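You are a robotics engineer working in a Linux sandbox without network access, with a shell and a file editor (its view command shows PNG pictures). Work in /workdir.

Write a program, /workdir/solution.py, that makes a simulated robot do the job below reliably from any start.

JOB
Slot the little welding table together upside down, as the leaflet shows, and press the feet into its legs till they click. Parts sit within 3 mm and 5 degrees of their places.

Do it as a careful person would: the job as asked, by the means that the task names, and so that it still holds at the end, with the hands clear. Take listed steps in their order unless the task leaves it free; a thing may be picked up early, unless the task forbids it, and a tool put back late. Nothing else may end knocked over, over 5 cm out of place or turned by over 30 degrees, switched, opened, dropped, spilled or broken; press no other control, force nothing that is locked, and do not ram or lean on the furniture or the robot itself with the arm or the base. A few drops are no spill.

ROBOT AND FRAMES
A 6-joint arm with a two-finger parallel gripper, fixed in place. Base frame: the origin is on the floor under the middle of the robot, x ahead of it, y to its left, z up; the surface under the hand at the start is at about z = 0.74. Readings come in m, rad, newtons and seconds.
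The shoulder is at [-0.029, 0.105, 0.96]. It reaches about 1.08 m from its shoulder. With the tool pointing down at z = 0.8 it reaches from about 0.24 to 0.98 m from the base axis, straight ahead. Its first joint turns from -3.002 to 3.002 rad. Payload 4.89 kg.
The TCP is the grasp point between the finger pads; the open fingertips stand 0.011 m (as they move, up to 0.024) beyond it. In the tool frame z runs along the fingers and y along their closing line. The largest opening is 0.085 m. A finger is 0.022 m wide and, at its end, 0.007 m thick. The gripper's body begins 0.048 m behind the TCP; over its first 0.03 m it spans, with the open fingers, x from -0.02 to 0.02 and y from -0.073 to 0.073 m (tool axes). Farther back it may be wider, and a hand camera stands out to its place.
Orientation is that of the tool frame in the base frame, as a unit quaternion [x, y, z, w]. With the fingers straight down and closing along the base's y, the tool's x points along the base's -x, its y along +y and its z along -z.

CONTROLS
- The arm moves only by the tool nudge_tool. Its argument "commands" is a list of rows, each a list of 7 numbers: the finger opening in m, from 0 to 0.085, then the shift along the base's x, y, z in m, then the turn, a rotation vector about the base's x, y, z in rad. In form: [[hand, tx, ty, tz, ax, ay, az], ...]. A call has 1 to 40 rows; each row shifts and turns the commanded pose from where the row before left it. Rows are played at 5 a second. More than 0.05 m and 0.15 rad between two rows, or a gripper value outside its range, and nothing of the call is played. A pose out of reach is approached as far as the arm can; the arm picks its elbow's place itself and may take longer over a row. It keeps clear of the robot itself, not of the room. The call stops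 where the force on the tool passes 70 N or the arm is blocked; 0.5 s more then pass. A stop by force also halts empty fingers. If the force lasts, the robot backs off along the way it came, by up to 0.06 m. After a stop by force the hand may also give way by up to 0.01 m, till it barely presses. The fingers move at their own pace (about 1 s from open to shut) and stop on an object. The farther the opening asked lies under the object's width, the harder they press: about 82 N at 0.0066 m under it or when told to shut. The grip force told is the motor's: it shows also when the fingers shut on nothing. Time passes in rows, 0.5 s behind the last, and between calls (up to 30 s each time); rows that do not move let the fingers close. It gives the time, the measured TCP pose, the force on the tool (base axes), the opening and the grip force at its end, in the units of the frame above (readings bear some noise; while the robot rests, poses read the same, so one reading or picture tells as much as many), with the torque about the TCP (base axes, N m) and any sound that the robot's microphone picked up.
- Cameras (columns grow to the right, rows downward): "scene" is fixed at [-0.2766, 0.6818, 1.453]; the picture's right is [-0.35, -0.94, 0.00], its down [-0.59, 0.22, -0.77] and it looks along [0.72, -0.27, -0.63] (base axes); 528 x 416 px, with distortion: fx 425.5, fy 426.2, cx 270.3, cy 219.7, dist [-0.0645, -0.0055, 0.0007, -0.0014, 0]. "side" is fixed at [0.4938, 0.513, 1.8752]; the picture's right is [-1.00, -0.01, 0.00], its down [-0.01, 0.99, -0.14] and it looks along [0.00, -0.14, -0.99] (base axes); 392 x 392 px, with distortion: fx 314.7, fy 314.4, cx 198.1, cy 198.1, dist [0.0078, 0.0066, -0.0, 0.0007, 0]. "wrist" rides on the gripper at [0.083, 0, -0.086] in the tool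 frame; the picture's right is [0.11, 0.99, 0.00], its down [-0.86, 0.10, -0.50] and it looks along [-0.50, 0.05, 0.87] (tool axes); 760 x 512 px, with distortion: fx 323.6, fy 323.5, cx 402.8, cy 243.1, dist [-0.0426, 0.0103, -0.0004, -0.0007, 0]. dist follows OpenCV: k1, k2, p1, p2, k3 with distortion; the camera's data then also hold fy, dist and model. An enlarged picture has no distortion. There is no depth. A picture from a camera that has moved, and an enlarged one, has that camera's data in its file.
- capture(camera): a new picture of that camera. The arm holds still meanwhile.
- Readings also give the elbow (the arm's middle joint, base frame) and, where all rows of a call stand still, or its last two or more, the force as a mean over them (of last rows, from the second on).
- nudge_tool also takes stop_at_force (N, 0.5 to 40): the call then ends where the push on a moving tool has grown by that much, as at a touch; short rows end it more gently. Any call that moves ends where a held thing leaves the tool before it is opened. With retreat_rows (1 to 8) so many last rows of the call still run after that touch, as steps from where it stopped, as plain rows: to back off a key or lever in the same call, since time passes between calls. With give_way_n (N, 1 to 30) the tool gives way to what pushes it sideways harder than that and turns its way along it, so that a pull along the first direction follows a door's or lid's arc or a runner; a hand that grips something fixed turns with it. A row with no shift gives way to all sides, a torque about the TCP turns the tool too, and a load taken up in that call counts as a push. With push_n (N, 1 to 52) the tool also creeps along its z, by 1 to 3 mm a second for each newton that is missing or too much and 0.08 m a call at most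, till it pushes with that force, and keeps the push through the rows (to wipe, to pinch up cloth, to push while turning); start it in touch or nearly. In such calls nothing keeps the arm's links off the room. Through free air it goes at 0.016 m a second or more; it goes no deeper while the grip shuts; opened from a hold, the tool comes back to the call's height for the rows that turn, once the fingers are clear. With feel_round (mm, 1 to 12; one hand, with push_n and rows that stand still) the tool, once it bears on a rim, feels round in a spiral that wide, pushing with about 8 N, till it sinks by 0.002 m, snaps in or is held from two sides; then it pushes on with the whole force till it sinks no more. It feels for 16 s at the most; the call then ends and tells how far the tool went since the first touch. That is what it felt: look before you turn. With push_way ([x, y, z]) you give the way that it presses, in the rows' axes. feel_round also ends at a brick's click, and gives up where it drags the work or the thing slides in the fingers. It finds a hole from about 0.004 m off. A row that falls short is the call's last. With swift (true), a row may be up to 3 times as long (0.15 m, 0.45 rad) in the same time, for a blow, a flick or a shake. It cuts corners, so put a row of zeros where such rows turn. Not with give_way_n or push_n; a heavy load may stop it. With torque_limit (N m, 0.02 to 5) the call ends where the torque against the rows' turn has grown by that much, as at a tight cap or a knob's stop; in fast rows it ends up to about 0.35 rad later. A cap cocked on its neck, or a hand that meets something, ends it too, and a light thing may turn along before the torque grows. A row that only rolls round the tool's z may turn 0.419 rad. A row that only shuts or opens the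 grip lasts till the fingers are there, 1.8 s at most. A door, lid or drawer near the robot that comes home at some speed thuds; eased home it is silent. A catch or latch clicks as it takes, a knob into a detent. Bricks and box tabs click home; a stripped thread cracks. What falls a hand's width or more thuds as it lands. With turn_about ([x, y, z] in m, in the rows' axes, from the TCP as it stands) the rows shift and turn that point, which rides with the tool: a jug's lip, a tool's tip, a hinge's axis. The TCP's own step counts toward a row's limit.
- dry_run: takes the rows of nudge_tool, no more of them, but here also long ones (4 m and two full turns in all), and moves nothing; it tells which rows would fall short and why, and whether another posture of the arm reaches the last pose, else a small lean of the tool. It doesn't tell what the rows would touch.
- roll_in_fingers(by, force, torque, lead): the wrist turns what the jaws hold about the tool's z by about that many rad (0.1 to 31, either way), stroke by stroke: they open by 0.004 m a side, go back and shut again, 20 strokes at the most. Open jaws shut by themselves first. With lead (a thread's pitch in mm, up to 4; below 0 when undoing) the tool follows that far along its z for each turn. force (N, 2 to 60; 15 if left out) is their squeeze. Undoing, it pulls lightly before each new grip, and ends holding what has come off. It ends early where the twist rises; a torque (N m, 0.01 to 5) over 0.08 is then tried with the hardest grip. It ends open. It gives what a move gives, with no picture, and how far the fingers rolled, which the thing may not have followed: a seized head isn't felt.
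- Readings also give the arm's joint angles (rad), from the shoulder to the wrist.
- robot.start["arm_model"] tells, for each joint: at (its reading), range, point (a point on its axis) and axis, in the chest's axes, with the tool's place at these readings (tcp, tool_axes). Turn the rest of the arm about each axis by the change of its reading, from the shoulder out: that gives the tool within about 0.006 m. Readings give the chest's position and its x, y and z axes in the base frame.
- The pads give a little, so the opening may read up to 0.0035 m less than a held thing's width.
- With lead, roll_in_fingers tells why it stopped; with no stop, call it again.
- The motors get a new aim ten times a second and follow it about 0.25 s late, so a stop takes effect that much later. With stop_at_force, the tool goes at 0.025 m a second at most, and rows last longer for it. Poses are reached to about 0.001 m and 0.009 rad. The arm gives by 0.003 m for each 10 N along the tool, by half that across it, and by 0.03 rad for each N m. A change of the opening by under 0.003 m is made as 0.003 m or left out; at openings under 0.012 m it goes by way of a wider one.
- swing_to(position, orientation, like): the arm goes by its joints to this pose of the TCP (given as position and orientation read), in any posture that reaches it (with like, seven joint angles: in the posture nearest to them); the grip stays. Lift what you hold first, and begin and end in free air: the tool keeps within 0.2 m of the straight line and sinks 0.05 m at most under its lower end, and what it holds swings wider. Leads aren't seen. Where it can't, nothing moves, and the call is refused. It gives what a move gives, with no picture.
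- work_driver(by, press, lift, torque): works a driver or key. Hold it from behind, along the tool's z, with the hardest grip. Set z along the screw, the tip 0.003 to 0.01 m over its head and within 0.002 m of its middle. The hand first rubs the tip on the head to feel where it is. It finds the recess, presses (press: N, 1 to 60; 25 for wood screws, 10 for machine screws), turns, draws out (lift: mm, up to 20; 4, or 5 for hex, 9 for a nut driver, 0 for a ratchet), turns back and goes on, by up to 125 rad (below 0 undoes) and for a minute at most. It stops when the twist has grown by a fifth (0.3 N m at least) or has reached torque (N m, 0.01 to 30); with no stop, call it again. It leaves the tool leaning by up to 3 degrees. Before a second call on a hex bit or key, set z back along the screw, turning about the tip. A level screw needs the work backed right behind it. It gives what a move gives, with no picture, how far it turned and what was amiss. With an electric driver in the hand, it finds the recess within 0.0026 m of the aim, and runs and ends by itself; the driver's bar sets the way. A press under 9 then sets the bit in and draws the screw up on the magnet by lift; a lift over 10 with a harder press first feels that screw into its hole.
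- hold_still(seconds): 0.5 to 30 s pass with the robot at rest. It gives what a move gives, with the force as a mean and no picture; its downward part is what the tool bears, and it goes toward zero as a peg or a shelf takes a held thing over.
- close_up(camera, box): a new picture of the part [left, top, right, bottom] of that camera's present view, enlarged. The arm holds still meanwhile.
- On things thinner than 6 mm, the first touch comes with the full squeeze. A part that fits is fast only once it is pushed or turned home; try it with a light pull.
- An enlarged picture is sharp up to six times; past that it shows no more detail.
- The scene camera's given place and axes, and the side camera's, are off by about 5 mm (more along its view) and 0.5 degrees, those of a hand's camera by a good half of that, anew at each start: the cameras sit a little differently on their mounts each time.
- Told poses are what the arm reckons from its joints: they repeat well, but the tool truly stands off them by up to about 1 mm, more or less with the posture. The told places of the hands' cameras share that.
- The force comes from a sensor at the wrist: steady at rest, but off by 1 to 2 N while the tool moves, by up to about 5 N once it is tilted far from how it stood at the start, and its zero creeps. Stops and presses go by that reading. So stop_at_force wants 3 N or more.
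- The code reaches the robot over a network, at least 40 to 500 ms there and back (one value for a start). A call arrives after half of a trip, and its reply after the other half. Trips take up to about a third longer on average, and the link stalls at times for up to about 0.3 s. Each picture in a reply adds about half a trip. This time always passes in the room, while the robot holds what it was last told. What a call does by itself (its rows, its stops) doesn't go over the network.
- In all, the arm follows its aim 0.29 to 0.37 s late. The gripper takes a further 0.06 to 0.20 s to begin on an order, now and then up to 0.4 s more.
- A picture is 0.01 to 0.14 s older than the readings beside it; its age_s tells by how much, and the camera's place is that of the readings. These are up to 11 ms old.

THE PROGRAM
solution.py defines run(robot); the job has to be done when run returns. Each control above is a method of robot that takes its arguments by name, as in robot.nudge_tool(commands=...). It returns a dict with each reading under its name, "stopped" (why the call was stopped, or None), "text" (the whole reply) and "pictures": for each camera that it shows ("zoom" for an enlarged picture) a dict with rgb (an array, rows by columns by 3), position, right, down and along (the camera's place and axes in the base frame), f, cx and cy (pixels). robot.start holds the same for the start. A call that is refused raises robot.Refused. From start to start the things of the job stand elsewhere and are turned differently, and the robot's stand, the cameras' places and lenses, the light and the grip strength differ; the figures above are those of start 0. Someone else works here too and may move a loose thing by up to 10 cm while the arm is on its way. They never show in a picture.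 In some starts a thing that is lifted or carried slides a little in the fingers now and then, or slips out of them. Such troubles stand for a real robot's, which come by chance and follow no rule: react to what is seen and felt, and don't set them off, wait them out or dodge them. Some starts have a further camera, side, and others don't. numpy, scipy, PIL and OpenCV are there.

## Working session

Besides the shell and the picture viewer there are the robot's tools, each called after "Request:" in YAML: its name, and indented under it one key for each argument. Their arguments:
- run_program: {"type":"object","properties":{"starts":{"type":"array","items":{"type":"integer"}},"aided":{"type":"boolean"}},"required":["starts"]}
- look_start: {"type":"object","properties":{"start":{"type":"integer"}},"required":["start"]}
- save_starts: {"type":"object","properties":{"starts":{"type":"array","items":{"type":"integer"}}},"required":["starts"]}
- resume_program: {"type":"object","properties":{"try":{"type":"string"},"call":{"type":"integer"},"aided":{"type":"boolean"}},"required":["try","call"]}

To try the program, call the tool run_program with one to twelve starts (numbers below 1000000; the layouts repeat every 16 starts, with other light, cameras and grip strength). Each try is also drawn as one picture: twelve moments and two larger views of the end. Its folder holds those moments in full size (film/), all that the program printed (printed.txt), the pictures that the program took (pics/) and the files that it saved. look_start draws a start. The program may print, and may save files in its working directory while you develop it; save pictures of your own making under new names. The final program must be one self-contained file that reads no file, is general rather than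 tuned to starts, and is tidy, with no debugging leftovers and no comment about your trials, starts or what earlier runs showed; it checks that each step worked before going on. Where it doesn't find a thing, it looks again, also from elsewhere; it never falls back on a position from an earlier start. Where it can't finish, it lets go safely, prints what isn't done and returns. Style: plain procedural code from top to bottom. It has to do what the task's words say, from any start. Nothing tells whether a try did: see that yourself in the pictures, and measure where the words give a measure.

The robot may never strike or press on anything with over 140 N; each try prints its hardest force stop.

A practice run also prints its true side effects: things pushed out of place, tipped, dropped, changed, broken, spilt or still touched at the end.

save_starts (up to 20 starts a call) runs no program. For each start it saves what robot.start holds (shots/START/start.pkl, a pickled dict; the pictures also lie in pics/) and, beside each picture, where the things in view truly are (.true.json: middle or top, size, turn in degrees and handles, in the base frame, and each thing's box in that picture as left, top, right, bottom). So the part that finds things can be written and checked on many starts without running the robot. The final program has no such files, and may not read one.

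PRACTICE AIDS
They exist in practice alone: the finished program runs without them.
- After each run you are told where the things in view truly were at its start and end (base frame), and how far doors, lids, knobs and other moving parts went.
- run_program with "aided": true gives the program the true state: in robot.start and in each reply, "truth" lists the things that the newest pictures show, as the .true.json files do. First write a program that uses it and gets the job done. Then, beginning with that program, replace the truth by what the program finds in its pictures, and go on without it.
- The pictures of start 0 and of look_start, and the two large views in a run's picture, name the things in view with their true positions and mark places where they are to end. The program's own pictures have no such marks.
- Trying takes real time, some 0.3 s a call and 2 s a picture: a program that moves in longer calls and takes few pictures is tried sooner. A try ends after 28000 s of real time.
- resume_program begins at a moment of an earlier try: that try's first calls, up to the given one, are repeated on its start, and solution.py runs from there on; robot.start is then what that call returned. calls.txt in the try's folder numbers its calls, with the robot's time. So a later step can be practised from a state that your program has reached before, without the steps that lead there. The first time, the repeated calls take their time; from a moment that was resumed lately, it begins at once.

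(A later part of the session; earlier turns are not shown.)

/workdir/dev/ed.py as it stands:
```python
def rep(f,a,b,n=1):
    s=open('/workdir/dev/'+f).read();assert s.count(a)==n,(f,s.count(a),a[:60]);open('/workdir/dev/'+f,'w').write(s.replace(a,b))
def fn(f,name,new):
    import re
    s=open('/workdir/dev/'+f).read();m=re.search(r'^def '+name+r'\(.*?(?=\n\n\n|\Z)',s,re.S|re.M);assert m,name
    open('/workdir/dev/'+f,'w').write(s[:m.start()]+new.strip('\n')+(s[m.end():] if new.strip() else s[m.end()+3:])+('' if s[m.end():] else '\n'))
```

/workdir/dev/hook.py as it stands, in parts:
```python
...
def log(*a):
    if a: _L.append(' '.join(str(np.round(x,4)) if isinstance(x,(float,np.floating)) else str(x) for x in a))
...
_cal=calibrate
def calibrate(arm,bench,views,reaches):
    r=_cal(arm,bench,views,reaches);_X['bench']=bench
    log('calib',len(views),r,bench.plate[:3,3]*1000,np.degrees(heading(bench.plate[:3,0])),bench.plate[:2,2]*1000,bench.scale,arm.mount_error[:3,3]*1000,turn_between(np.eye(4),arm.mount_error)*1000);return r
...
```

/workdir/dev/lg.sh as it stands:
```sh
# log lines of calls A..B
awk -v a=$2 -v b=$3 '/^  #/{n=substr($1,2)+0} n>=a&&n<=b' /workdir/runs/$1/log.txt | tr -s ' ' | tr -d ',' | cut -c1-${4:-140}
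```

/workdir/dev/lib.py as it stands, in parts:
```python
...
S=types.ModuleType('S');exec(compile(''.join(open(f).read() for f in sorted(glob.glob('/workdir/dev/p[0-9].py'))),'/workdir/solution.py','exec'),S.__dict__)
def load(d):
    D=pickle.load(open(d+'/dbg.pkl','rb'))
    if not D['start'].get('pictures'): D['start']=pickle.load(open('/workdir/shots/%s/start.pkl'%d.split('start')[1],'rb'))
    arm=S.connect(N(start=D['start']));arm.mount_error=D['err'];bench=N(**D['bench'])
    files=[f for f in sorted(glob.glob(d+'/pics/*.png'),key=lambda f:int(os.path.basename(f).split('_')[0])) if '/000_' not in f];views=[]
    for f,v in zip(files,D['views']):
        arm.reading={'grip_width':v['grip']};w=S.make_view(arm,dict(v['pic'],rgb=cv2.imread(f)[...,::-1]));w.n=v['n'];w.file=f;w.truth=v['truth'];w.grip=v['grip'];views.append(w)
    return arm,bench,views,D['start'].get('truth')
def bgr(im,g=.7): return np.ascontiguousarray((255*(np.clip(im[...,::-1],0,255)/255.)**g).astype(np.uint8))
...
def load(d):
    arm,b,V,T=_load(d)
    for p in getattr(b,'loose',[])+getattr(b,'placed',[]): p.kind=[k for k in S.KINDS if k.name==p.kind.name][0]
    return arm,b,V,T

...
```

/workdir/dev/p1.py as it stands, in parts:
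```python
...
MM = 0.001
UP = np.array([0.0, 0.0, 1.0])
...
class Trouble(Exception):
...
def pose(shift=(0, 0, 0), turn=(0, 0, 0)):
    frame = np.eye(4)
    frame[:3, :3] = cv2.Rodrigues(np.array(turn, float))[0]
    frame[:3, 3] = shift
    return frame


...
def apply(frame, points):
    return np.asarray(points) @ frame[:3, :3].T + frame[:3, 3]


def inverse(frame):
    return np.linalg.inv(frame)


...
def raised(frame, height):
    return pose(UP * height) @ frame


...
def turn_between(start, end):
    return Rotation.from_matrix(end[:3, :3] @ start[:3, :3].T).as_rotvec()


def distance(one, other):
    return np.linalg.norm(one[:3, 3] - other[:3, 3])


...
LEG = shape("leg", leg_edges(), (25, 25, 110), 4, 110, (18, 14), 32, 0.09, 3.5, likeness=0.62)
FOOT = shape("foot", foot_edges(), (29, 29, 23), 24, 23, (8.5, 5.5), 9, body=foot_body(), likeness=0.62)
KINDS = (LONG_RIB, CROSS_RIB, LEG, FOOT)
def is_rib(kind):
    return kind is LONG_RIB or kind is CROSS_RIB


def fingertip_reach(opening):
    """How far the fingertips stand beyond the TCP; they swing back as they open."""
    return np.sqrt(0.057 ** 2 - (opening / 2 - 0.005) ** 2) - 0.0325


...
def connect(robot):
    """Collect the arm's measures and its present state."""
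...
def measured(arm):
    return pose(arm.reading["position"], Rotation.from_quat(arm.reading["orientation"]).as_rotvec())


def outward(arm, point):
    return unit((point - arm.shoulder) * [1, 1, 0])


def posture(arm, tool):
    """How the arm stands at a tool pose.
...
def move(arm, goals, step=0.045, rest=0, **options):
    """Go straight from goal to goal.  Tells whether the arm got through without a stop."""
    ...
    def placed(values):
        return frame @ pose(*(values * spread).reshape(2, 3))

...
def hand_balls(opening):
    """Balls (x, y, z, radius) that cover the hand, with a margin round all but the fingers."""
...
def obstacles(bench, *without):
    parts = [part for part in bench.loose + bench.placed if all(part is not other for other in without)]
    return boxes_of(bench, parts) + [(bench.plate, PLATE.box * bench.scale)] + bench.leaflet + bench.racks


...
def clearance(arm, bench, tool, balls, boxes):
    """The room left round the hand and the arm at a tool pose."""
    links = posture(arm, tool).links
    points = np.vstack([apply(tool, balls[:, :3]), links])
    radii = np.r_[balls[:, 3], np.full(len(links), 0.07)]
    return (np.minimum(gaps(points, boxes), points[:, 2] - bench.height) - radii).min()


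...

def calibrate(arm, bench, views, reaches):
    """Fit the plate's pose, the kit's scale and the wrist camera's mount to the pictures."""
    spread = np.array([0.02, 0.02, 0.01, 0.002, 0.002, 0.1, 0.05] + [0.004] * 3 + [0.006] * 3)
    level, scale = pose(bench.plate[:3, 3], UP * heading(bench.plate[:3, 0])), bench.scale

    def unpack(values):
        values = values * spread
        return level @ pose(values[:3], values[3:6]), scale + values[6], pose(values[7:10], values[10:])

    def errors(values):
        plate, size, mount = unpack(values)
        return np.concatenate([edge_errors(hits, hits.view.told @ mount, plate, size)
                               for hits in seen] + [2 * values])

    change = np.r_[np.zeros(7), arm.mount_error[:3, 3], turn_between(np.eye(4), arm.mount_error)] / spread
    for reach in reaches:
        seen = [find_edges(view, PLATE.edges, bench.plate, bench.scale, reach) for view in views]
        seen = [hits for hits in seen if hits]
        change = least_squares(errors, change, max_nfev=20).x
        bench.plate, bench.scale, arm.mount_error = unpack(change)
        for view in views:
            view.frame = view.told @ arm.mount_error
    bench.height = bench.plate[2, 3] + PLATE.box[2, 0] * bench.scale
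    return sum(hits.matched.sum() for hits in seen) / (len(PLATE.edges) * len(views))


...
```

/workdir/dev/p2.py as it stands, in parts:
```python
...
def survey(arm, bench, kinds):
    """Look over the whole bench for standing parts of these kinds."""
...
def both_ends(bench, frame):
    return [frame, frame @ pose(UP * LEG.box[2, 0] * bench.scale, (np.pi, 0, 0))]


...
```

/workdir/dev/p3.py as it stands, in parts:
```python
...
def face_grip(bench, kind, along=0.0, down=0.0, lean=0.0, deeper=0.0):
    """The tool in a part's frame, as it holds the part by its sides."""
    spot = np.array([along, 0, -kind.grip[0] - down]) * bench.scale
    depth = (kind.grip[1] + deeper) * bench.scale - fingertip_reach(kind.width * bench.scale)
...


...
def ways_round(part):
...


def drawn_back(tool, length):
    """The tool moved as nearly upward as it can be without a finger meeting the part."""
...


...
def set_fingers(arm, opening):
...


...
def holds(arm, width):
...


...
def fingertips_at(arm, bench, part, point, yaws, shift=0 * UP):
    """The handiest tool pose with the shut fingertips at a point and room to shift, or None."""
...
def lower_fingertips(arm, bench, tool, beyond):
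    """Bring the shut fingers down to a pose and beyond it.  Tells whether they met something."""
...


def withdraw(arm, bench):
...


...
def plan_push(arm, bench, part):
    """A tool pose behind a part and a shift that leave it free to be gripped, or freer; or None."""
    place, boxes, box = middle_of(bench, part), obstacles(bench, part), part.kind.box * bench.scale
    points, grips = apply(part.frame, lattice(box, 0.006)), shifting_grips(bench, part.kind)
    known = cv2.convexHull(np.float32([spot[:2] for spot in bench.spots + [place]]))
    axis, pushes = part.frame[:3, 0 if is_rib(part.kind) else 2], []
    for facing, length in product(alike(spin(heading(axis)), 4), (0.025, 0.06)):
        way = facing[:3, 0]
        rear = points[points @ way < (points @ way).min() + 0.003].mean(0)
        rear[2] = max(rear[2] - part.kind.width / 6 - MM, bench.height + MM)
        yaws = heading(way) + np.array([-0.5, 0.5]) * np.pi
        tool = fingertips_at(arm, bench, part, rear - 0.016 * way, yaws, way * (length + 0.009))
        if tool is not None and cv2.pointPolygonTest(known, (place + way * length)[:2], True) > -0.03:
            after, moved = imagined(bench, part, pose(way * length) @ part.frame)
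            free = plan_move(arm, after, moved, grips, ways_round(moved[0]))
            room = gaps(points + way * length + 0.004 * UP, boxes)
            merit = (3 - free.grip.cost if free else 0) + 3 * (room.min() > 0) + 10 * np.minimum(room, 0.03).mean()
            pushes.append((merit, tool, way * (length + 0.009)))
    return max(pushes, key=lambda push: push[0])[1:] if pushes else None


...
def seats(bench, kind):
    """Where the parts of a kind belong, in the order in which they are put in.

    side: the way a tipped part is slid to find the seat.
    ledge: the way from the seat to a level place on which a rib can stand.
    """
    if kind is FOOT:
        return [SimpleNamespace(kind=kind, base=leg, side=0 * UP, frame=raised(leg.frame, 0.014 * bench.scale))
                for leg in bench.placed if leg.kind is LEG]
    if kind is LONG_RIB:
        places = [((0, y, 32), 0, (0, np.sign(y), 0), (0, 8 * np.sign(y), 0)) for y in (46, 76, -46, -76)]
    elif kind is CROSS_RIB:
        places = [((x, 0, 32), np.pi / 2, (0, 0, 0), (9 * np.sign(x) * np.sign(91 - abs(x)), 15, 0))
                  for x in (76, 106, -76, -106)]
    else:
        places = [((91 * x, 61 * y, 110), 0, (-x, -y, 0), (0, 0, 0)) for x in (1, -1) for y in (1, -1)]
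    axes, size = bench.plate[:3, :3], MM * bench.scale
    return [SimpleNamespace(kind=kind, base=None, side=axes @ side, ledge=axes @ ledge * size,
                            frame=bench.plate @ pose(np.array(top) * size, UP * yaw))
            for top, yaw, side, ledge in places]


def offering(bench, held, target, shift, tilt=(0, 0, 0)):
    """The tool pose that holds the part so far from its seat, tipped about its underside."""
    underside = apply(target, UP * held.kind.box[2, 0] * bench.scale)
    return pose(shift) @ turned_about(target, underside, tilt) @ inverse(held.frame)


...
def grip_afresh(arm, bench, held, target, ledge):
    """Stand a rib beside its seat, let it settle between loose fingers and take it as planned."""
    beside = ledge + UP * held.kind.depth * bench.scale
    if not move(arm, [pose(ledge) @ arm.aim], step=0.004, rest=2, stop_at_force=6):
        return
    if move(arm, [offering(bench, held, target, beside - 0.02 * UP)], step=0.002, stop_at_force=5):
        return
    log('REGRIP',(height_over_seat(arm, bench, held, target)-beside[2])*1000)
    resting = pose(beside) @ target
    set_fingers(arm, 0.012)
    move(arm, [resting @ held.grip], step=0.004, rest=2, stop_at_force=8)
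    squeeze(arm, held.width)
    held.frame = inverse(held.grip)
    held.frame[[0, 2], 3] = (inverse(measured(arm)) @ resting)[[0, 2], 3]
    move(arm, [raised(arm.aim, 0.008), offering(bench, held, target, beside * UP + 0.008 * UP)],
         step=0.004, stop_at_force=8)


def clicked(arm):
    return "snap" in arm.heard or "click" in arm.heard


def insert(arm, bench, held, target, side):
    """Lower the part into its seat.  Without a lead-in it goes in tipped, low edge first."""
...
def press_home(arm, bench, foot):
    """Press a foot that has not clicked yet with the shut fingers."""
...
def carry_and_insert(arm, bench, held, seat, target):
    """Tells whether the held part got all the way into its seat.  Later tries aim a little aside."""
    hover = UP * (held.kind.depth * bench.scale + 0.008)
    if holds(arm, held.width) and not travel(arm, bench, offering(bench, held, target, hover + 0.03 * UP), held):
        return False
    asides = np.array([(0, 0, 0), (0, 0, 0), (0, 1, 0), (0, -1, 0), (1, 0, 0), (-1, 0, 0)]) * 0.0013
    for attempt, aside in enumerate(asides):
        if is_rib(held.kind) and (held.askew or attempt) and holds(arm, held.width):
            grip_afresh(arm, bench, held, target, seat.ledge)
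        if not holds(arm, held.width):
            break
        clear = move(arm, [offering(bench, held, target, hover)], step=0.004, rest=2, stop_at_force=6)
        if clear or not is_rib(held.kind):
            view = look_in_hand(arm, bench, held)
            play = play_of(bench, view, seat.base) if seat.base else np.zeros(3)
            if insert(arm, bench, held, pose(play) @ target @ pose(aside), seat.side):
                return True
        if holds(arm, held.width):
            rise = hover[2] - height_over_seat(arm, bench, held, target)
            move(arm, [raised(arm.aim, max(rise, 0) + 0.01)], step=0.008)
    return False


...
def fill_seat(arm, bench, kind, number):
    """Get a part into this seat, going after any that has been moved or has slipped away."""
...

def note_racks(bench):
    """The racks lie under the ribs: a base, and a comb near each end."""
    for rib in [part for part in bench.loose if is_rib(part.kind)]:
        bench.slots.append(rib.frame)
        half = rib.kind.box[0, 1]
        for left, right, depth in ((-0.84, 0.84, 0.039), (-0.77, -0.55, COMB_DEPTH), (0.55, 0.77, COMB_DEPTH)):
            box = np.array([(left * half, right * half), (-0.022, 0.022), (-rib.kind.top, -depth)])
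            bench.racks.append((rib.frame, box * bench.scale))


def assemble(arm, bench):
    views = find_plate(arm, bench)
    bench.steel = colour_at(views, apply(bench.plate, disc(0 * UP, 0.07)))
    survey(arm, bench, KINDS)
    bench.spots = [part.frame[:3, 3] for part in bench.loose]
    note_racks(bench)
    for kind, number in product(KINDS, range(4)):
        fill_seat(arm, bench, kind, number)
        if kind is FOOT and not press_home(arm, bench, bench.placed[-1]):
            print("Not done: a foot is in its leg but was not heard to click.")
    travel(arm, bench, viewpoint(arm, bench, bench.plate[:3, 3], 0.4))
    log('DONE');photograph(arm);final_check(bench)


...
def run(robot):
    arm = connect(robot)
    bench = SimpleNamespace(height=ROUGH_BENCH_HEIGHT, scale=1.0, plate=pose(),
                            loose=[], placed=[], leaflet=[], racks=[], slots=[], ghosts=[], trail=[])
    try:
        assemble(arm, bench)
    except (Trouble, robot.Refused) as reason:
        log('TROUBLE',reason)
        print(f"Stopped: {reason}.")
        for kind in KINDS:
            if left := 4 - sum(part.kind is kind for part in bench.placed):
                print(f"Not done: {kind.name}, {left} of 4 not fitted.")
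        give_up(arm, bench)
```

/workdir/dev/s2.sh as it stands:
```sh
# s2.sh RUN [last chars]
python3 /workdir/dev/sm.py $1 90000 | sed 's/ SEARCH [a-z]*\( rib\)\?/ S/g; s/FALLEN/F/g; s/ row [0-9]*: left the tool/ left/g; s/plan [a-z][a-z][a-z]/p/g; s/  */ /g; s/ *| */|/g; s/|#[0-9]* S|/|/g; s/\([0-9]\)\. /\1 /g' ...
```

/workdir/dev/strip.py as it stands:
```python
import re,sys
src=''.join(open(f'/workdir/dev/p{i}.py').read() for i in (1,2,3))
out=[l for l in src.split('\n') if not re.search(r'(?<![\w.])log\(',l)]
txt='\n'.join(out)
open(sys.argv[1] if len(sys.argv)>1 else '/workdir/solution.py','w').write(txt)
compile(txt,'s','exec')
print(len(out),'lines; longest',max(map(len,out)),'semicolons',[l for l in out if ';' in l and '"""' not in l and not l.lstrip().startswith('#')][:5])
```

```bash
cd /workdir; python3 dev/strip.py; sh dev/s2.sh 037 260 | cut -c1-320
```

```text
1714 lines; longest 117 semicolons ['    Its outlines in the first view give guesses; the other views tell their height and slope.']
037_start311 plans 19 grip 27.5 clicks 4|...0|#192 REGRIP 12.54|#358 look leg 0.8 0.2 -2.0 -0.2|#362 MOVED|#368 CHECK 0.92 0.38 -0.14 0.06 -0.4 0.2 0.2 0.|#368 END 0.68 0.06|#368 END 0.58 0.13|#368 END 0.68 0.13|#424 left|#424 LOST foot 0.11|#462 NOCLICK -1.8 -2.4 31.8|#559 DONE|#560 FINAL 0.9 1.2 0.4 0 
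037_start320 plans 16 grip 83.0 clicks 4|#207 CHECK 0.96 -0.45 0.07 0.26 0.1 0.5 0.7 0.|#277 MOVED|#283 CHECK 0.86 0.96 -0.92 0.27 0.6 -1.3 0.5 0.|#283 END 0.68 0.08|#283 END 0.59 0.11|#283 END 0.68 0.11|#353 MOVED|#359 CHECK 0.91 0.51 0.49 0.4 1 0.7 0.9 0.|#421 DONE|#422 FINAL 1.4 1 1 0 
037_start323 plans 12 grip 39.9 clicks 0|... 1.02 0.76|#517 F 0.80 -1.1 0.2 1.2 90.|#521 END 0.40 0.89|#521 DISMISS 0.62 1.02 0.76|#531 F 0.77 -1.3 0.3 1.4 90.|#535 END 0.40 0.88|#535 DISMISS 0.62 1.02 0.76|#545 F 0.77 0.8 -0.3 1.1 90.|#549 END 0.40 0.93|#549 TROUBLE a leg could not be put into its place
037_start324 plans 18 grip 81.4 clicks 4|...ib 0.06|#317 left|#317 LOST leg 0.15|#332 F 0.79 -0.2 -0.9 0.6 49.|#336 END 0.68 0.07|#336 END 0.66 0.51|#340 END 0.39 0.14|#340 END 0.13 1.0|#342 look leg 0.4 -0.0 -3.2 -1.7|#344 look leg 1.0 -0.2 -3.7 -4.0|#366 p 0.3 0.89 -19|#562 DONE|#563 FINAL 1 0.9 1.8 0 
037_start325 plans 16 grip 22.8 clicks 4|#244 CHECK 0.87 1.32 1.53 0.52 0.5 2.3 0.4 0.|#244 END 0.68 0.11|#244 END 0.58 0.11|#244 END 0.68 0.07|#337 NOCLICK -1.5 -1.2 26.5|#383 NOCLICK -3.1 -0.8 26.6|#426 NOCLICK -1.5 -1.8 25.7|#470 NOCLICK -2.4 -2.7 29.7|#491 DONE|#492 FINAL 1.5 2.4 1 0 
037_start326 plans 20 grip 80.3 clicks 4|...0 -1.4 -1.6|#371 look leg 0.2 1.2 0.5 -0.4|#381 CHECK 0.45 -0.23 -0.29 -1.66 189.6 -0.4 0.7 0.|#391 WIDER|#404 0.0848 0.1 {'heard': 'thud'}|#415 F 0.81 0.1 0.6 0.8 90.|#420 END 0.26 0.20|#420 END 0.26 0.87|#420 p 0.3 0.89 -19|#548 DONE|#549 FINAL 0.9 1.2 1.1 0 
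037_start327 plans 17 grip 81.4 clicks 4|#489 DONE|#490 FINAL 1.1 1.5 0.7 0 
037_start328 plans 17 grip 76.9 clicks 4|... cro 14.8155|#273 REGRIP -0.39|#281 pushed cro 15.6071|#284 REGRIP 0.20|#292 pushed cro 15.2073|#295 REGRIP 0.10|#303 pushed cro 15.5113|#306 REGRIP -0.19|#314 pushed cro 15.4059|#317 REGRIP -0.09|#410 left|#410 LOST leg 0.15|#529 DONE|#530 FINAL 2.1 1.7 2.9 0 
037_start329 plans 16 grip 95.2 clicks 4|#342 pushed foo 7.6406|#345 hand foo 0.99 x1.2 z0.2 p92 T-0.1 0.4 -0.0 6.0|#395 DONE|#396 FINAL 0.7 0.9 0.6 0 
037_start330 plans 16 grip 29.5 clicks 4|#337 NOCLICK -0.7 -0.1 23.2|#383 NOCLICK -0.5 0.0 21.4|#450 NOCLICK 0.4 0.0 19.3|#473 DONE|#474 FINAL 0.8 1.3 0.6 0 
037_start331 plans 17 grip 53.4 clicks 4|#407 DONE|#408 FINAL 1.1 0.8 0.5 0 
037_start332 plans 16 grip 93.3 clicks 4|#151 look cro 0.9 0.4 0.7 3.7|#155 MOVED|#161 CHECK 0.99 -0.15 0.34 -0.2 -0.3 -0.1 0.5 0.|#343 CHECK 0.89 0.02 -2.07 -0.38 0 -2.3 -0.1 0.|#386 pushed foo 2.1348|#433 DONE|#434 FINAL 1.7 2.3 0.7 0 
```

```bash
cd /workdir; python3 dev/sm.py 037 90000 | grep start323 | sed 's/  */ /g' | cut -c1-420; n=$(grep -n "STUCK\|LOST" runs/037_start323/log.txt | tail -1 | cut -d: -f1); sed -n "$((n-12)),$((n+4))p" runs/037_start323/log.txt | sed 's/  */ /g; s/,//g' | cut -c1-170
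```

```text
037_start323 plans 12 grip 39.9 clicks 0 | #106 pushed lon 2.6283 | #254 RIM -0.5 -1.5 10.8 | #257 hand leg 0.88 x-2.3 z-1.0 p-59 T-3.9 0.5 0.6 2.0 | #261 RIM -1.9 -3.1 10.0 | #264 hand leg 0.88 x-1.4 z-1.0 p12 T-1.6 -0.1 0.9 5.0 | #268 RIM -2.1 -1.6 10.6 | #271 hand leg 0.83 x-0.3 z-0.2 p3 T-1.2 0.6 1.7 4.0 | #275 RIM -0.9 -3.0 8.9 | #278 hand leg 0.88 x-0.4 z-0.2 p4 T-1.1 0.2 2.1 4.0 | #282 RIM -1.4 -2.1 10.4 | #28
 #307 picture
PLAN leg [ 1.47 560.75 886.07 863.11 -0.48 4.44]
 #308 733.0 22 [0.5591 0.8822 0.9184] [-0.2 -0.7 -0.8] [0.17 -0.07 -0.01] 0.085 0.0 
 #309 picture
look 1.0 [-0.22 0.05 0.5 ]
END 0.2982 0.4706
 #310 picture
 #311 736.5 3 [0.5591 0.8822 0.9185] [-0.3 -0.6 -0.7] [0.15 -0.08 -0.02] 0.0371 0.2 
 #312 738.1 3 [0.5587 0.8824 0.8977] [0.3 0.3 0.2] [-0.02 0.02 -0.02] 0.0371 0.0 
 #313 741.9 14 [0.5588 0.8825 0.8536] [0.1 -0.2 -0.3] [0.08 -0.02 0.01] 0.0371 0.1 
 #314 744.0 3 [0.5588 0.8825 0.8537] [0.1 -0.5 -0.5] [0.12 -0.06 0.01] 0.0263 35.9 
 #315 747.1 9 [0.559 0.8828 0.8935] [0.1 0.4 -0.1] [-0.02 0.0 -0.03] 0.0173 0.1 stopped in row 9: the held thing left the tool; the commanded pose is now the measured one
STUCK False
 #316 748.3 1 [0.559 0.8828 0.8933] [0.2 0.4 0.0] [-0.02 0.01 -0.03] 0.0173 0.1 
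 #317 750.2 3 [0.559 0.8828 0.8933] [0.3 0.2 -0.3] [0.01 0.01 -0.02] 0.0371 0.0 
 #318 752.0 4 [0.5589 0.8829 0.9376] [-0.1 0.0 -0.7] [0.05 -0.06 -0.04] 0.0371 0.1 
 #319 753.5 3 [0.5589 0.8827 0.9382] [0.6 -0.2 -0.3] [0.07 0.04 0.0] 0.0371 0.0 
```

```bash
cd /workdir; sh dev/lg.sh 037_start323 240 262 150 | sed 's/  */ /g' | grep -v picture; python3 dev/sm.py 037 90000 | grep start323 | sed 's/  */ /g' | cut -c420-900
```

```text
 #240 577.9 15 [0.5753 0.7885 0.9184] [0.3 -0.5 -0.9] [0.11 0.01 0.01] 0.0853 0.1 
look 1.0 [ 0.41 -0.32 0.39]
 #243 581.6 3 [0.5751 0.7886 0.9185] [-0.6 -1.1 -0.4] [0.17 -0.11 0.01] 0.0374 0.0 
 #244 583.1 3 [0.5748 0.7883 0.8981] [0.1 -0.5 -0.8] [0.1 -0.03 0.01] 0.0374 0.0 
 #245 586.9 14 [0.5748 0.7882 0.8533] [-0.3 0.1 -0.2] [0.01 -0.05 -0.01] 0.0374 0.0 
 #246 589.0 3 [0.5748 0.7882 0.8534] [-0.3 0.0 0.0] [-0.01 -0.03 -0.01] 0.0259 35.1 
 #247 591.8 9 [0.5747 0.7887 0.8929] [-0.8 -0.2 -2.4] [0.06 -0.13 -0.02] 0.0263 35.0 
carry leg 0.185 0
 #248 597.2 22 [0.575 0.5659 0.934] [-0.1 -0.3 -1.8] [0.06 0.0 -0.01] 0.0263 35.2 
 #249 599.2 10 [0.5748 0.5656 0.9238] [-0.1 0.0 -0.1] [-0.01 -0.05 -0.03] 0.0263 35.1 stopped in row 5: F ro 
inhand 0.675 [ -0.09 -0.62 -26.07] [ -6.57 -18.91 -2.67] T [-2.9 0.1 -1. 1. ]
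 #251 602.0 3 [0.5811 0.5522 0.9278] [0.2 -0.7 -1.7] [0.09 0.03 0.0] 0.0263 34.6 
 #252 604.9 12 [0.5808 0.552 0.922] [0.7 -0.6 0.9] [0.05 0.1 0.03] 0.0263 34.4 stopped in row 10: F r 
touch 1.264
 #253 608.8 15 [0.5832 0.5473 0.9217] [-0.3 -1.3 8.1] [0.15 0.06 0.02] 0.0263 34.9 
 #254 610.8 5 [0.5759 0.5643 0.9234] [-0.5 -1.5 10.8] [0.05 -0.13 -0.02] 0.0263 35.3 
RIM [-0.5 -1.5 10.8]
 #255 612.4 3 [0.5752 0.5652 0.9337] [0.3 -0.8 -2.9] [0.15 0.02 0.01] 0.0263 34.7 
 #256 613.9 3 [0.5753 0.5651 0.93] [0.4 0.0 -2.0] [0.02 0.04 0.0] 0.0263 35.2 
inhand 0.8817 [-2.32 0.28 -0.96] [-11.95 -59. -1.83] T [-3.9 0.5 0.6 2. ]
 #258 616.8 4 [0.5795 0.5494 0.9284] [0.9 -0.5 -2.1] [0.08 0.11 0.03] 0.0263 34.9 
 #259 620.0 12 [0.5796 0.5498 0.9212] [0.1 -0.5 -0.3] [0.1 0.01 0.0] 0.0263 34.9 stopped in row 12: F r 
touch 0.1491
 #260 623.8 14 [0.5819 0.5442 0.9201] [-1.5 -1.7 7.0] [0.17 0.12 0.0] 0.0263 35.1 
 #261 625.7 5 [0.5747 0.5613 0.9225] [-1.9 -3.1 10.0] [-0.07 -0.07 -0.03] 0.0263 35.6 
RIM [-1.9 -3.1 10.0]
 #262 627.3 3 [0.5743 0.5618 0.9358] [0.5 -0.2 -1.4] [0.03 0.07 0.0] 0.0263 34.9 
85 hand leg 1.15 x1.9 z0.5 p60 T0.7 -0.1 1.2 4.0 | #306 CHECK 0.88 -1.08 -0.98 -0.83 -1.3 -0.9 0. 0. | #306 END 0.68 0.07 | #306 END 0.59 0.10 | #306 END 0.68 0.14 | #309 END 0.29 0.47 | #315 row 9: left the tool| #315 STUCK False | #324 SEARCH leg | #330 FALLEN 0.80 -0.5 -0.7 0.9 90. | #334 END 0.41 1.00 | #357 DISMISS 0.62 1.02 0.76 | #361 SEARCH leg | #367 FALLEN 0.79 -0.7 0.4 1. 90. | #371 END 0.40 0.93 | #371 DISMISS 0.62 1.02 0.76 | #375 SEARCH leg | #381 FALLEN 0.78 -0.
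```

```bash
cd /workdir; cat > /tmp/q.py <<'EOF'
import sys;sys.path.insert(0,'/workdir/dev')
from lib import *
D=pickle.load(open('runs/037_start323/dbg.pkl','rb'));arm=S.connect(N(start=D['start']));b=N(**pickle.loads(D['snaps'][371]))
for p in b.loose+b.placed: p.kind=[k for k in S.KINDS if k.name==p.kind.name][0]
leg=[p for p in b.loose if p.kind is S.LEG][0];ends=S.both_ends(b,leg.frame)
print([np.hypot(*(e[:3,3]-arm.shoulder)[:2]).round(3) for e in ends],leg.frame[:3,2],S.outward(arm,leg.frame[:3,3]),b.height,arm.upper+arm.fore)
balls=S.hand_balls(.037);boxes=S.obstacles(b,leg)
for fr in S.ways_round(leg):
  for lean in np.arange(-31,32)*.1:
    t=fr@S.face_grip(b,S.LEG,0,.08,lean,-.011);P=S.posture(arm,t);sl=np.arccos(-t[2,2])
    if P.spare>-.03 and sl<1.2: print(round(sl,2),'spare %.3f up %.3f roll %.1f linkz %.3f clear %.3f'%(P.spare,S.posture(arm,S.drawn_back(t,.045)).spare,P.roll,P.links[:,2].min()-b.height,S.clearance(arm,b,t,balls,boxes)))
EOF
python3 /tmp/q.py
```

```text
[np.float64(1.167), np.float64(1.053)] [0.37 0.93 0.02] [ 0.48  0.88 -0.  ] 0.7489795344216058 0.8169912109005484
0.55 spare -0.025 up -0.025 roll 2.9 linkz 0.186 clear -0.000
0.65 spare -0.010 up -0.009 roll 2.9 linkz 0.163 clear -0.021
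0.75 spare 0.002 up 0.005 roll 2.9 linkz 0.138 clear -0.033
0.85 spare 0.011 up 0.015 roll 2.9 linkz 0.113 clear -0.048
0.95 spare 0.016 up 0.021 roll 2.9 linkz 0.086 clear -0.058
1.05 spare 0.017 up 0.024 roll 3.0 linkz 0.058 clear -0.066
1.15 spare 0.014 up 0.023 roll 3.0 linkz 0.030 clear -0.070
1.15 spare 0.014 up 0.023 roll -0.1 linkz 0.030 clear -0.070
1.05 spare 0.017 up 0.024 roll -0.2 linkz 0.058 clear -0.066
0.95 spare 0.016 up 0.021 roll -0.2 linkz 0.086 clear -0.058
0.85 spare 0.011 up 0.015 roll -0.2 linkz 0.113 clear -0.048
0.75 spare 0.002 up 0.005 roll -0.2 linkz 0.138 clear -0.033
0.65 spare -0.010 up -0.009 roll -0.2 linkz 0.163 clear -0.021
0.55 spare -0.025 up -0.025 roll -0.3 linkz 0.186 clear -0.000
```

```bash
cd /workdir; grep -h calib runs/037_start328/log.txt | sed 's/  */ /g' | cut -c1-170; for d in runs/034_start312 runs/031_start216 runs/029_start200; do grep -h calib $d/log.txt | tail -1| sed 's/  */ /g' | cut -c1-170; done;  sh dev/lg.sh 037_start328 255 350 150 | sed 's/  */ /g' | grep "inhand\|pushed\|PUT\|plate\|CHECK" | cut -c1-110
```

```text
calib 1 0.9185 [550.81 435.83 747.58] 173.3883 [0.1 0.04] 0.9943 [ 0. -0.02 -0.09] [-0.74 -0.4 -0.26]
calib 2 0.9103 [549.3 437.06 753.39] 173.3582 [0.16 0.29] 0.9802 [-0.07 -0.61 0.92] [-2.52 0.78 1.06]
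calib 3 0.904 [548.8 434.75 752.04] 173.5001 [-0.12 1.92] 0.9813 [-1.83 -2.84 0.13] [-2.17 3.27 -0.88]
calib 4 0.9022 [548.88 434.78 751.93] 173.4388 [-0.15 1.47] 0.9808 [-1.53 -3.08 0.52] [-2.59 2.27 -0.53]
calib 5 0.8978 [549.01 434.8 751.95] 173.5232 [0.5 1.7] 0.9805 [-1.44 -2.81 0.69] [-1.79 2.52 -2.05]
calib 5 0.9739 [549.6 434.79 753.95] 173.067 [ 0.39 -0.92] 0.9824 [0.57 1.23 0.97] [-2.28 0.38 -7.15]
calib 5 0.9793 [549.12 434.47 754.35] 173.0474 [0.89 0.59] 0.9863 [-2.48 -2.93 1.58] [-2.2 0.06 3.97]
calib 5 0.9967 [549.94 434.19 753.24] 173.2384 [-0.08 1.24] 0.9784 [ 1.62 -2.2 -0.31] [-6.81 8.19 -1.32]
inhand 1.0 [-6.28 0.45 0. ] [0. 0. 4.2] T [ 5.8 -0.1 2.8 0. ]
pushed 0 0 14.8155
inhand 0.74 [-0.01 0.48 0. ] [ 0. -0. 4.28] T [5.4 0. 3. 0. ]
pushed 0 0 15.6071
inhand 0.74 [-0.01 0.5 0. ] [ 0. -0. 3.71] T [5.6 0.1 3.2 0. ]
pushed 0 0 15.2073
inhand 0.74 [-0.01 0.52 0. ] [ 0. -0. 3.58] T [ 5.4 -0.2 2.4 0. ]
pushed 0 0 15.5113
inhand 0.74 [-0.01 0.5 0. ] [-0. -0. 4.11] T [ 4.3 -0.2 3.3 0. ]
pushed 0 0 15.4059
inhand 0.74 [-0. 0.5 0. ] [ 0. -0. 3.44] T [4.7 0.4 2.2 0. ]
pushed 0 0 -0.0967
inhand 1.0324 [-1.28 0.43 -1.25] [ -1.57 -13.2 -0.32] T [-1. -0.1 1.7 0. ]
pushed 0 0 0.9933
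```

```bash
cd /workdir; cat > /tmp/e2.py <<'EOF'
import sys,re;sys.path.insert(0,'/workdir/dev')
from ed import *
f='p1.py'
rep(f,"def calibrate(arm, bench, views, reaches):","def calibrate(arm, bench, views, reaches, height_doubt=0.01):")
rep(f,"[0.02, 0.02, 0.01, 0.002,","[0.02, 0.02, height_doubt, 0.002,")
rep('hook.py',"def calibrate(arm,bench,views,reaches):\n    r=_cal(arm,bench,views,reaches)","def calibrate(arm,bench,views,reaches,**k):\n    r=_cal(arm,bench,views,reaches,**k)")
f='p3.py'
rep(f,'''def note_racks(bench):''','''def feel_plate(arm, bench, views):
    """Touch the plate for its true height, which the pictures tell least well, and calibrate again."""
    others = SimpleNamespace(**{**vars(bench), "plate": raised(bench.plate, -0.006)})
    tool = fingertips_at(arm, others, None, bench.plate[:3, 3], np.arange(8) * np.pi / 4)
    if tool is None:
        return
    touched = lower_fingertips(arm, bench, tool, 0.008) and move(arm, [raised(arm.aim, -MM)], rest=2)
    error = measured(arm)[2, 3] - tool[2, 3]
    log('FELT',touched,error*1000,arm.reading['ft_force'],tool[2,2])
    withdraw(arm, bench)
    if touched and abs(error) < 0.005:
        bench.plate = raised(bench.plate, error)
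        for part in bench.loose:
            part.frame = raised(part.frame, error)
        calibrate(arm, bench, views, (0.003, 0.002, 0, 0), height_doubt=1e-5)


def note_racks(bench):''')
rep(f,'''    others = SimpleNamespace(**{**vars(bench), "plate": raised(bench.plate, -0.006)})
    tool = fingertips_at(arm, others,''','''    tool = fingertips_at(arm, bench,''')
rep(f,'''    survey(arm, bench, KINDS)
''','''    survey(arm, bench, KINDS)
    feel_plate(arm, bench, views)
''')
rep(f,'''    for kind, number in product(KINDS, range(4)):
        fill_seat(arm, bench, kind, number)
        if kind is FOOT and not press_home(arm, bench, bench.placed[-1]):
            print("Not done: a foot is in its leg but was not heard to click.")
''','''    for kind in KINDS:
        for number in seat_order(bench, kind):
            fill_seat(arm, bench, kind, number)
            if kind is FOOT and not press_home(arm, bench, bench.placed[-1]):
                print("Not done: a foot is in its leg but was not heard to click.")
''')
rep(f,'''def offering(''','''def seat_order(bench, kind):
    """Legs go into the farthest pockets first, so that none stands in the way of the next."""
    legs = [part for part in bench.loose if part.kind is kind is LEG]
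    return sorted(range(4), key=lambda k: -sum(distance(seats(bench, kind)[k].frame, leg.frame) for leg in legs))


def offering(''')
rep(f,'''"""Where the parts of a kind belong, in the order in which they are put in.''','''"""Where the parts of a kind belong.''')
rep(f,"on which a rib can stand.","on which the part can stand.")
rep(f,"places = [((91 * x, 61 * y, 110), 0, (-x, -y, 0), (0, 0, 0)) for x in (1, -1) for y in (1, -1)]","places = [((91 * x, 61 * y, 110), 0, (-x, -y, 0), (-15 * x, -15 * y, 0)) for x in (1, -1) for y in (1, -1)]")
rep(f,'"""Stand a rib beside its seat,','"""Stand a part beside its seat,')
rep(f,"    set_fingers(arm, 0.012)\n","    set_fingers(arm, held.width + 0.008)\n")
rep(f,'''        if is_rib(held.kind) and (held.askew or attempt) and holds(arm, held.width):
            grip_afresh''','''        unsure = is_rib(held.kind) and (held.askew or attempt)
        if (unsure or slid_down(held)) and holds(arm, held.width):
            grip_afresh''')
rep(f,'''            if insert(arm, bench, held, pose(play) @ target @ pose(aside), seat.side):
''','''            aim = pose(play) @ target @ pose(aside)
            if (attempt or not slid_down(held)) and insert(arm, bench, held, aim, seat.side):
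''')
rep(f,'''def clicked(arm):''','''def slid_down(held):
    """Tells whether a leg hangs by no more than its upper end."""
    return held.kind is LEG and apply(inverse(held.frame), UP * fingertip_reach(held.width))[2] > -0.016


def clicked(arm):''')
EOF
python3 /tmp/e2.py; cat > /tmp/q.py <<'EOF'
import sys;sys.path.insert(0,'/workdir/dev')
from lib import *
for d in ['037_start328','037_start324','034_start317','037_start325','037_start332']:
    arm,b,V,T=load('/workdir/runs/'+d);tr=V[-1].truth;V=V[:5]
    D=pickle.load(open(f'runs/{d}/dbg.pkl','rb'));b=N(**pickle.loads(D['snaps'][min(D['snaps'])]))
    off={'long':.01225,'cross':.016,'leg':.055}
    z=np.mean([t['centre'][2]-o*b.scale for t in tr for k,o in off.items() if k in t['name']])
    def show(m): print(d[4:],round(m,2),b.plate[:3,3]*1000,round(b.scale,4),(arm.mount[:3,:3]@arm.mount_error[:3,3])*1000,S.turn_between(np.eye(4),arm.mount_error)*1000)
    show(0);b.plate[2,3]=z;show(S.calibrate(arm,b,V,(.003,.002,0,0),height_doubt=1e-5))
EOF
python3 /tmp/q.py | sed 's/  */ /g'
```

```text
start328 0 [549.01 434.8 751.95] 0.9805 [ 2.07 -1.47 2. ] [-1.79 2.52 -2.05]
start328 0.79 [549.09 434.74 754.12] 0.9809 [ 1.82 -1.12 -0.22] [-1.18 1.86 -2.67]
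start324 0 [441.48 551.38 755.93] 0.9815 [-2.29 -0.05 3.34] [-1.55 -1.75 -3.21]
start324 1.0 [441.43 551.3 757.1 ] 0.9844 [-2.5 -0.41 1.35] [-0.81 -0.23 -4.21]
start317 0 [474.85 496.92 750.56] 1.0296 [-1.97 -1.58 1.05] [-3.17 3.42 -2.17]
start317 0.84 [474.84 496.92 752.43] 1.0307 [-2.07 -1.69 -1.17] [-2.74 3.89 -2.41]
start325 0 [386.5 537.54 742.25] 1.0038 [-0.63 1.31 4.59] [ 2.92 -1.2 -1.27]
start325 0.97 [386.49 537.52 742.48] 1.0035 [-0.74 1.32 4.43] [ 3.17 -1.17 -1.39]
start332 0 [520.06 523.12 746.2 ] 0.9502 [-1.06 -1.36 0.29] [-4.74 3.01 -6.48]
start332 1.0 [520.05 523.09 746.63] 0.9516 [-1.24 -1.4 -0.58] [-4.06 3.06 -6.22]
```

```bash
cd /workdir; cat > /tmp/e2.py <<'EOF'
import sys,re;sys.path.insert(0,'/workdir/dev')
from ed import *
fn('p3.py','slid_down','''
def slid_down(held):
    """Tells whether a leg has slid so far through the fingers that it would swing in them."""
    return held.kind is LEG and distance(inverse(held.frame), held.grip) > 0.015
''')
EOF
python3 /tmp/e2.py; grep -c feel_plate dev/p3.py; python3 dev/sm.py 037 90000 | grep start326 | sed 's/  */ /g' | rev | cut -c1-560 | rev;  sh dev/lg.sh 037_start326 352 366 120 | sed 's/  */ /g' | grep -v picture
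```

```text
2
 #352 835.9 3 [0.4471 0.6246 0.8412] [-0.1 -0.1 1.2] [0.03 -0.02 0.02] 0.026 69.9 
 #353 838.5 9 [0.447 0.6242 0.8803] [0.0 -0.3 -2.0] [0.04 -0.02 0.0] 0.026 70.5 
carry leg 0.2409 -0.05
 #354 846.0 32 [0.4913 0.3095 0.9214] [0.1 -0.3 -1.3] [0.04 -0.01 0.01] 0.026 68.8 
 #355 848.8 10 [0.4917 0.3097 0.8918] [-0.1 -0.3 -0.9] [0.05 0.0 0.01] 0.026 69.0 
inhand 1.0855 [-0.34 0.58 0.69] [-4.46 0.86 0.69] T [-0.2 -0.8 0.1 0. ]
 #357 851.0 3 [0.4927 0.3203 0.8895] [0.3 -0.4 -1.4] [0.09 -0.01 0.0] 0.026 69.6 
 #358 854.0 12 [0.4934 0.3202 0.8822] [-0.2 -0.6 -1.6] [0.12 -0.03 0.01] 0.026 69.6 stopped in row 12: F r 
touch 0.192
 #359 857.9 15 [0.4944 0.3256 0.8772] [0.6 -2.9 -0.9] [-0.11 0.02 -0.01] 0.026 69.0 
 #360 859.7 5 [0.4909 0.3103 0.8764] [0.4 0.4 -1.6] [0.02 -0.02 0.01] 0.026 68.8 
 #361 864.2 20 [0.4917 0.3108 0.8496] [0.2 -0.1 1.7] [0.05 0.02 0.02] 0.026 68.3 stopped in row 19: F r 
pushed 0 0 0.0542
 #362 865.3 1 [0.4908 0.3106 0.8498] [1.0 -0.1 3.2] [0.12 -0.04 0.03] 0.026 68.6 
 #363 867.7 3 [0.4907 0.3109 0.8488] [-0.6 0.8 -1.5] [0.18 0.12 -0.01] 0.0372 0.1 
 #364 869.3 4 [0.4905 0.3108 0.8928] [0.0 -0.2 -1.6] [0.04 0.01 -0.02] 0.0372 0.1 
 #365 870.8 3 [0.4908 0.3107 0.905] [0.2 0.0 -1.4] [0.01 0.06 0.0] 0.0372 0.0 
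 #366 872.8 3 [0.4908 0.3108 0.9052] [0.5 0.0 -1.2] [0.06 0.11 0.0] 0.0848 0.1 bash: rev: command not found
bash: rev: command not found
```

```bash
cd /workdir; sh dev/lg.sh 037_start326 367 372 110 | sed 's/  */ /g' | grep -v picture; sh dev/lg.sh 037_start326 400 405 110 | sed 's/  */ /g' | grep -v picture; cat > /tmp/q.py <<'EOF'
import sys;sys.path.insert(0,'/workdir/dev')
from lib import *
arm,b,V,T=load('/workdir/runs/037_start326');last=None
for v in V:
    if 340<v.n<416:
        s=[(t['centre'],t['tilt']) for t in v.truth if 'leg' in t['name'] and min(np.hypot(t['centre'][0]-x,t['centre'][1]-y) for x,y in((.597,.38),(.388,.469),(.495,.538)))>.01]
        if s!=last: print(v.n,s,end='; ')
        last=s
cv2.imwrite('/tmp/a.png',np.hstack([cv2.resize(bgr(v.lens['rgb']),(380,256)) for v in V if v.n in(367,371)]))
EOF
python3 /tmp/q.py
```

```text
look 0.2157 [-0.04 -0.72 0.25]
 #368 876.1 11 [0.502 0.3466 0.9655] [0.0 -0.5 -1.5] [0.07 0.04 0.02] 0.0848 0.0 
look 0.2778 [ 1.03 -1.41 -1.63]
 #370 880.5 17 [0.5274 0.2991 0.9656] [-0.5 0.0 -1.6] [0.07 -0.06 0.02] 0.0848 0.1 
look 0.1667 [ 1.21 0.46 -0.4 ]
 #372 886.2 23 [0.4816 0.4451 0.9869] [0.1 -0.2 -1.5] [0.01 0.05 -0.01] 0.0848 0.2 
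 #400 963.8 14 [0.4167 0.3429 1.077] [-0.2 0.1 -1.4] [0.07 0.0 0.01] 0.0848 0.1 
 #402 967.6 14 [0.2831 0.4622 1.1557] [-0.2 -0.8 -1.8] [0.16 0.01 -0.02] 0.0848 0.0 
 #404 975.4 28 [0.8348 0.1831 1.1565] [0.1 -0.5 0.1] [0.06 -0.01 0.02] 0.0848 0.1 {'heard': 'thud'}
344 [([0.451, 0.824, 0.794], 0), ([0.446, 0.625, 0.794], 0)]; 356 [([0.451, 0.824, 0.794], 0), ([0.492, 0.31, 0.844], 0)]; 367 [([0.451, 0.824, 0.794], 0), ([0.508, 0.284, 0.869], 5)]; 369 [([0.451, 0.824, 0.794], 0), ([0.533, 0.342, 0.929], 5)]; 371 [([0.451, 0.824, 0.794], 0), ([0.522, 0.268, 0.929], 5)]; 373 [([0.451, 0.824, 0.794], 0), ([0.506, 0.466, 0.951], 5)]; 375 [([0.451, 0.824, 0.794], 0), ([0.486, 0.381, 0.951], 5)]; 377 [([0.451, 0.824, 0.794], 0), ([0.478, 0.268, 1.065], 5)]; 379 [([0.451, 0.824, 0.794], 0), ([0.481, 0.257, 1.063], 18)]; 381 [([0.451, 0.824, 0.794], 0), ([0.51, 0.35, 1.065], 5)]; 383 [([0.451, 0.824, 0.794], 0), ([0.506, 0.466, 0.952], 5)]; 385 [([0.451, 0.824, 0.794], 0), ([0.486, 0.381, 0.952], 5)]; 387 [([0.451, 0.824, 0.794], 0), ([0.531, 0.294, 0.963], 5)]; 389 [([0.451, 0.824, 0.794], 0), ([0.458, 0.313, 0.966], 22)]; 391 [([0.451, 0.824, 0.794], 0), ([0.528, 0.305, 0.966], 22)]; 393 [([0.451, 0.824, 0.794], 0), ([0.731, 0.194, 1.121], 5)]; 395 [([0.451, 0.824, 0.794], 0), ([0.546, 0.425, 1.041], 5)]; 397 [([0.451, 0.824, 0.794], 0), ([0.337, 0.642, 1.12], 5)]; 399 [([0.451, 0.824, 0.794], 0), ([0.544, 0.176, 1.12], 5)]; 401 [([0.451, 0.824, 0.794], 0), ([0.439, 0.32, 1.041], 5)]; 403 [([0.451, 0.824, 0.794], 0), ([0.312, 0.448, 1.12], 5)]; 405 [([0.451, 0.824, 0.794], 0), ([0.814, 0.198, 0.755], 91)]; 407 [([0.451, 0.824, 0.794], 0), ([0.811, 0.198, 0.749], 90)]; 
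```

View /tmp/a.png

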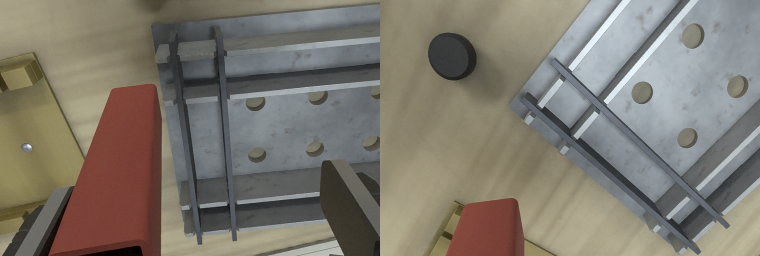

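```bash
cd /workdir; cat dev/x4.py; python3 -c "
import pickle;print(list(pickle.load(open('runs/037_start326/dbg.pkl','rb'))['snaps']))"; grep -l thud runs/0[23]*/log.txt | wc -l
```

```text
def run(robot):
    arm,bench=restore(robot)
    kind=KINDS[len(bench.placed)//4]
    if missing(bench,kind)>0: search(arm,bench,kind)
    fill_seat(arm,bench,kind,len(bench.placed)%4)
    if kind is FOOT: log('HOME',press_home(arm,bench,bench.placed[-1]))
    photograph(arm);final_check(bench)
[40, 63, 81, 87, 122, 145, 169, 189, 207, 227, 247, 273, 279, 299, 322, 345, 385, 420, 443, 467, 487, 507, 527]
22
```

```bash
cd /workdir; wc -l dev/p1.py dev/p2.py dev/p3.py solution.py; cat dev/mk.sh dev/s2.sh dev/lg.sh; ls
```

```text
   714 dev/p1.py
   340 dev/p2.py
   720 dev/p3.py
  1713 solution.py
  3487 total
cd /workdir && cat dev/p[0-9].py dev/hook.py > solution.py && python3 -m py_compile solution.py
# s2.sh RUN [last chars]
python3 /workdir/dev/sm.py $1 90000 | sed 's/ SEARCH [a-z]*\( rib\)\?/ S/g; s/FALLEN/F/g; s/ row [0-9]*: left the tool/ left/g; s/plan [a-z][a-z][a-z]/p/g; s/  */ /g; s/ *| */|/g; s/|#[0-9]* S|/|/g; s/\([0-9]\)\. /\1 /g' | awk -v n=${2:-900} '{i=index($0,"|"); h=substr($0,1,i); r=substr($0,i+1); if(length(r)>n) r="..." substr(r,length(r)-n); print h r}'
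# log lines of calls A..B
awk -v a=$2 -v b=$3 '/^  #/{n=substr($1,2)+0} n>=a&&n<=b' /workdir/runs/$1/log.txt | tr -s ' ' | tr -d ',' | cut -c1-${4:-140}
__pycache__
dev
pics
runs
shots
solution.py
start0
```

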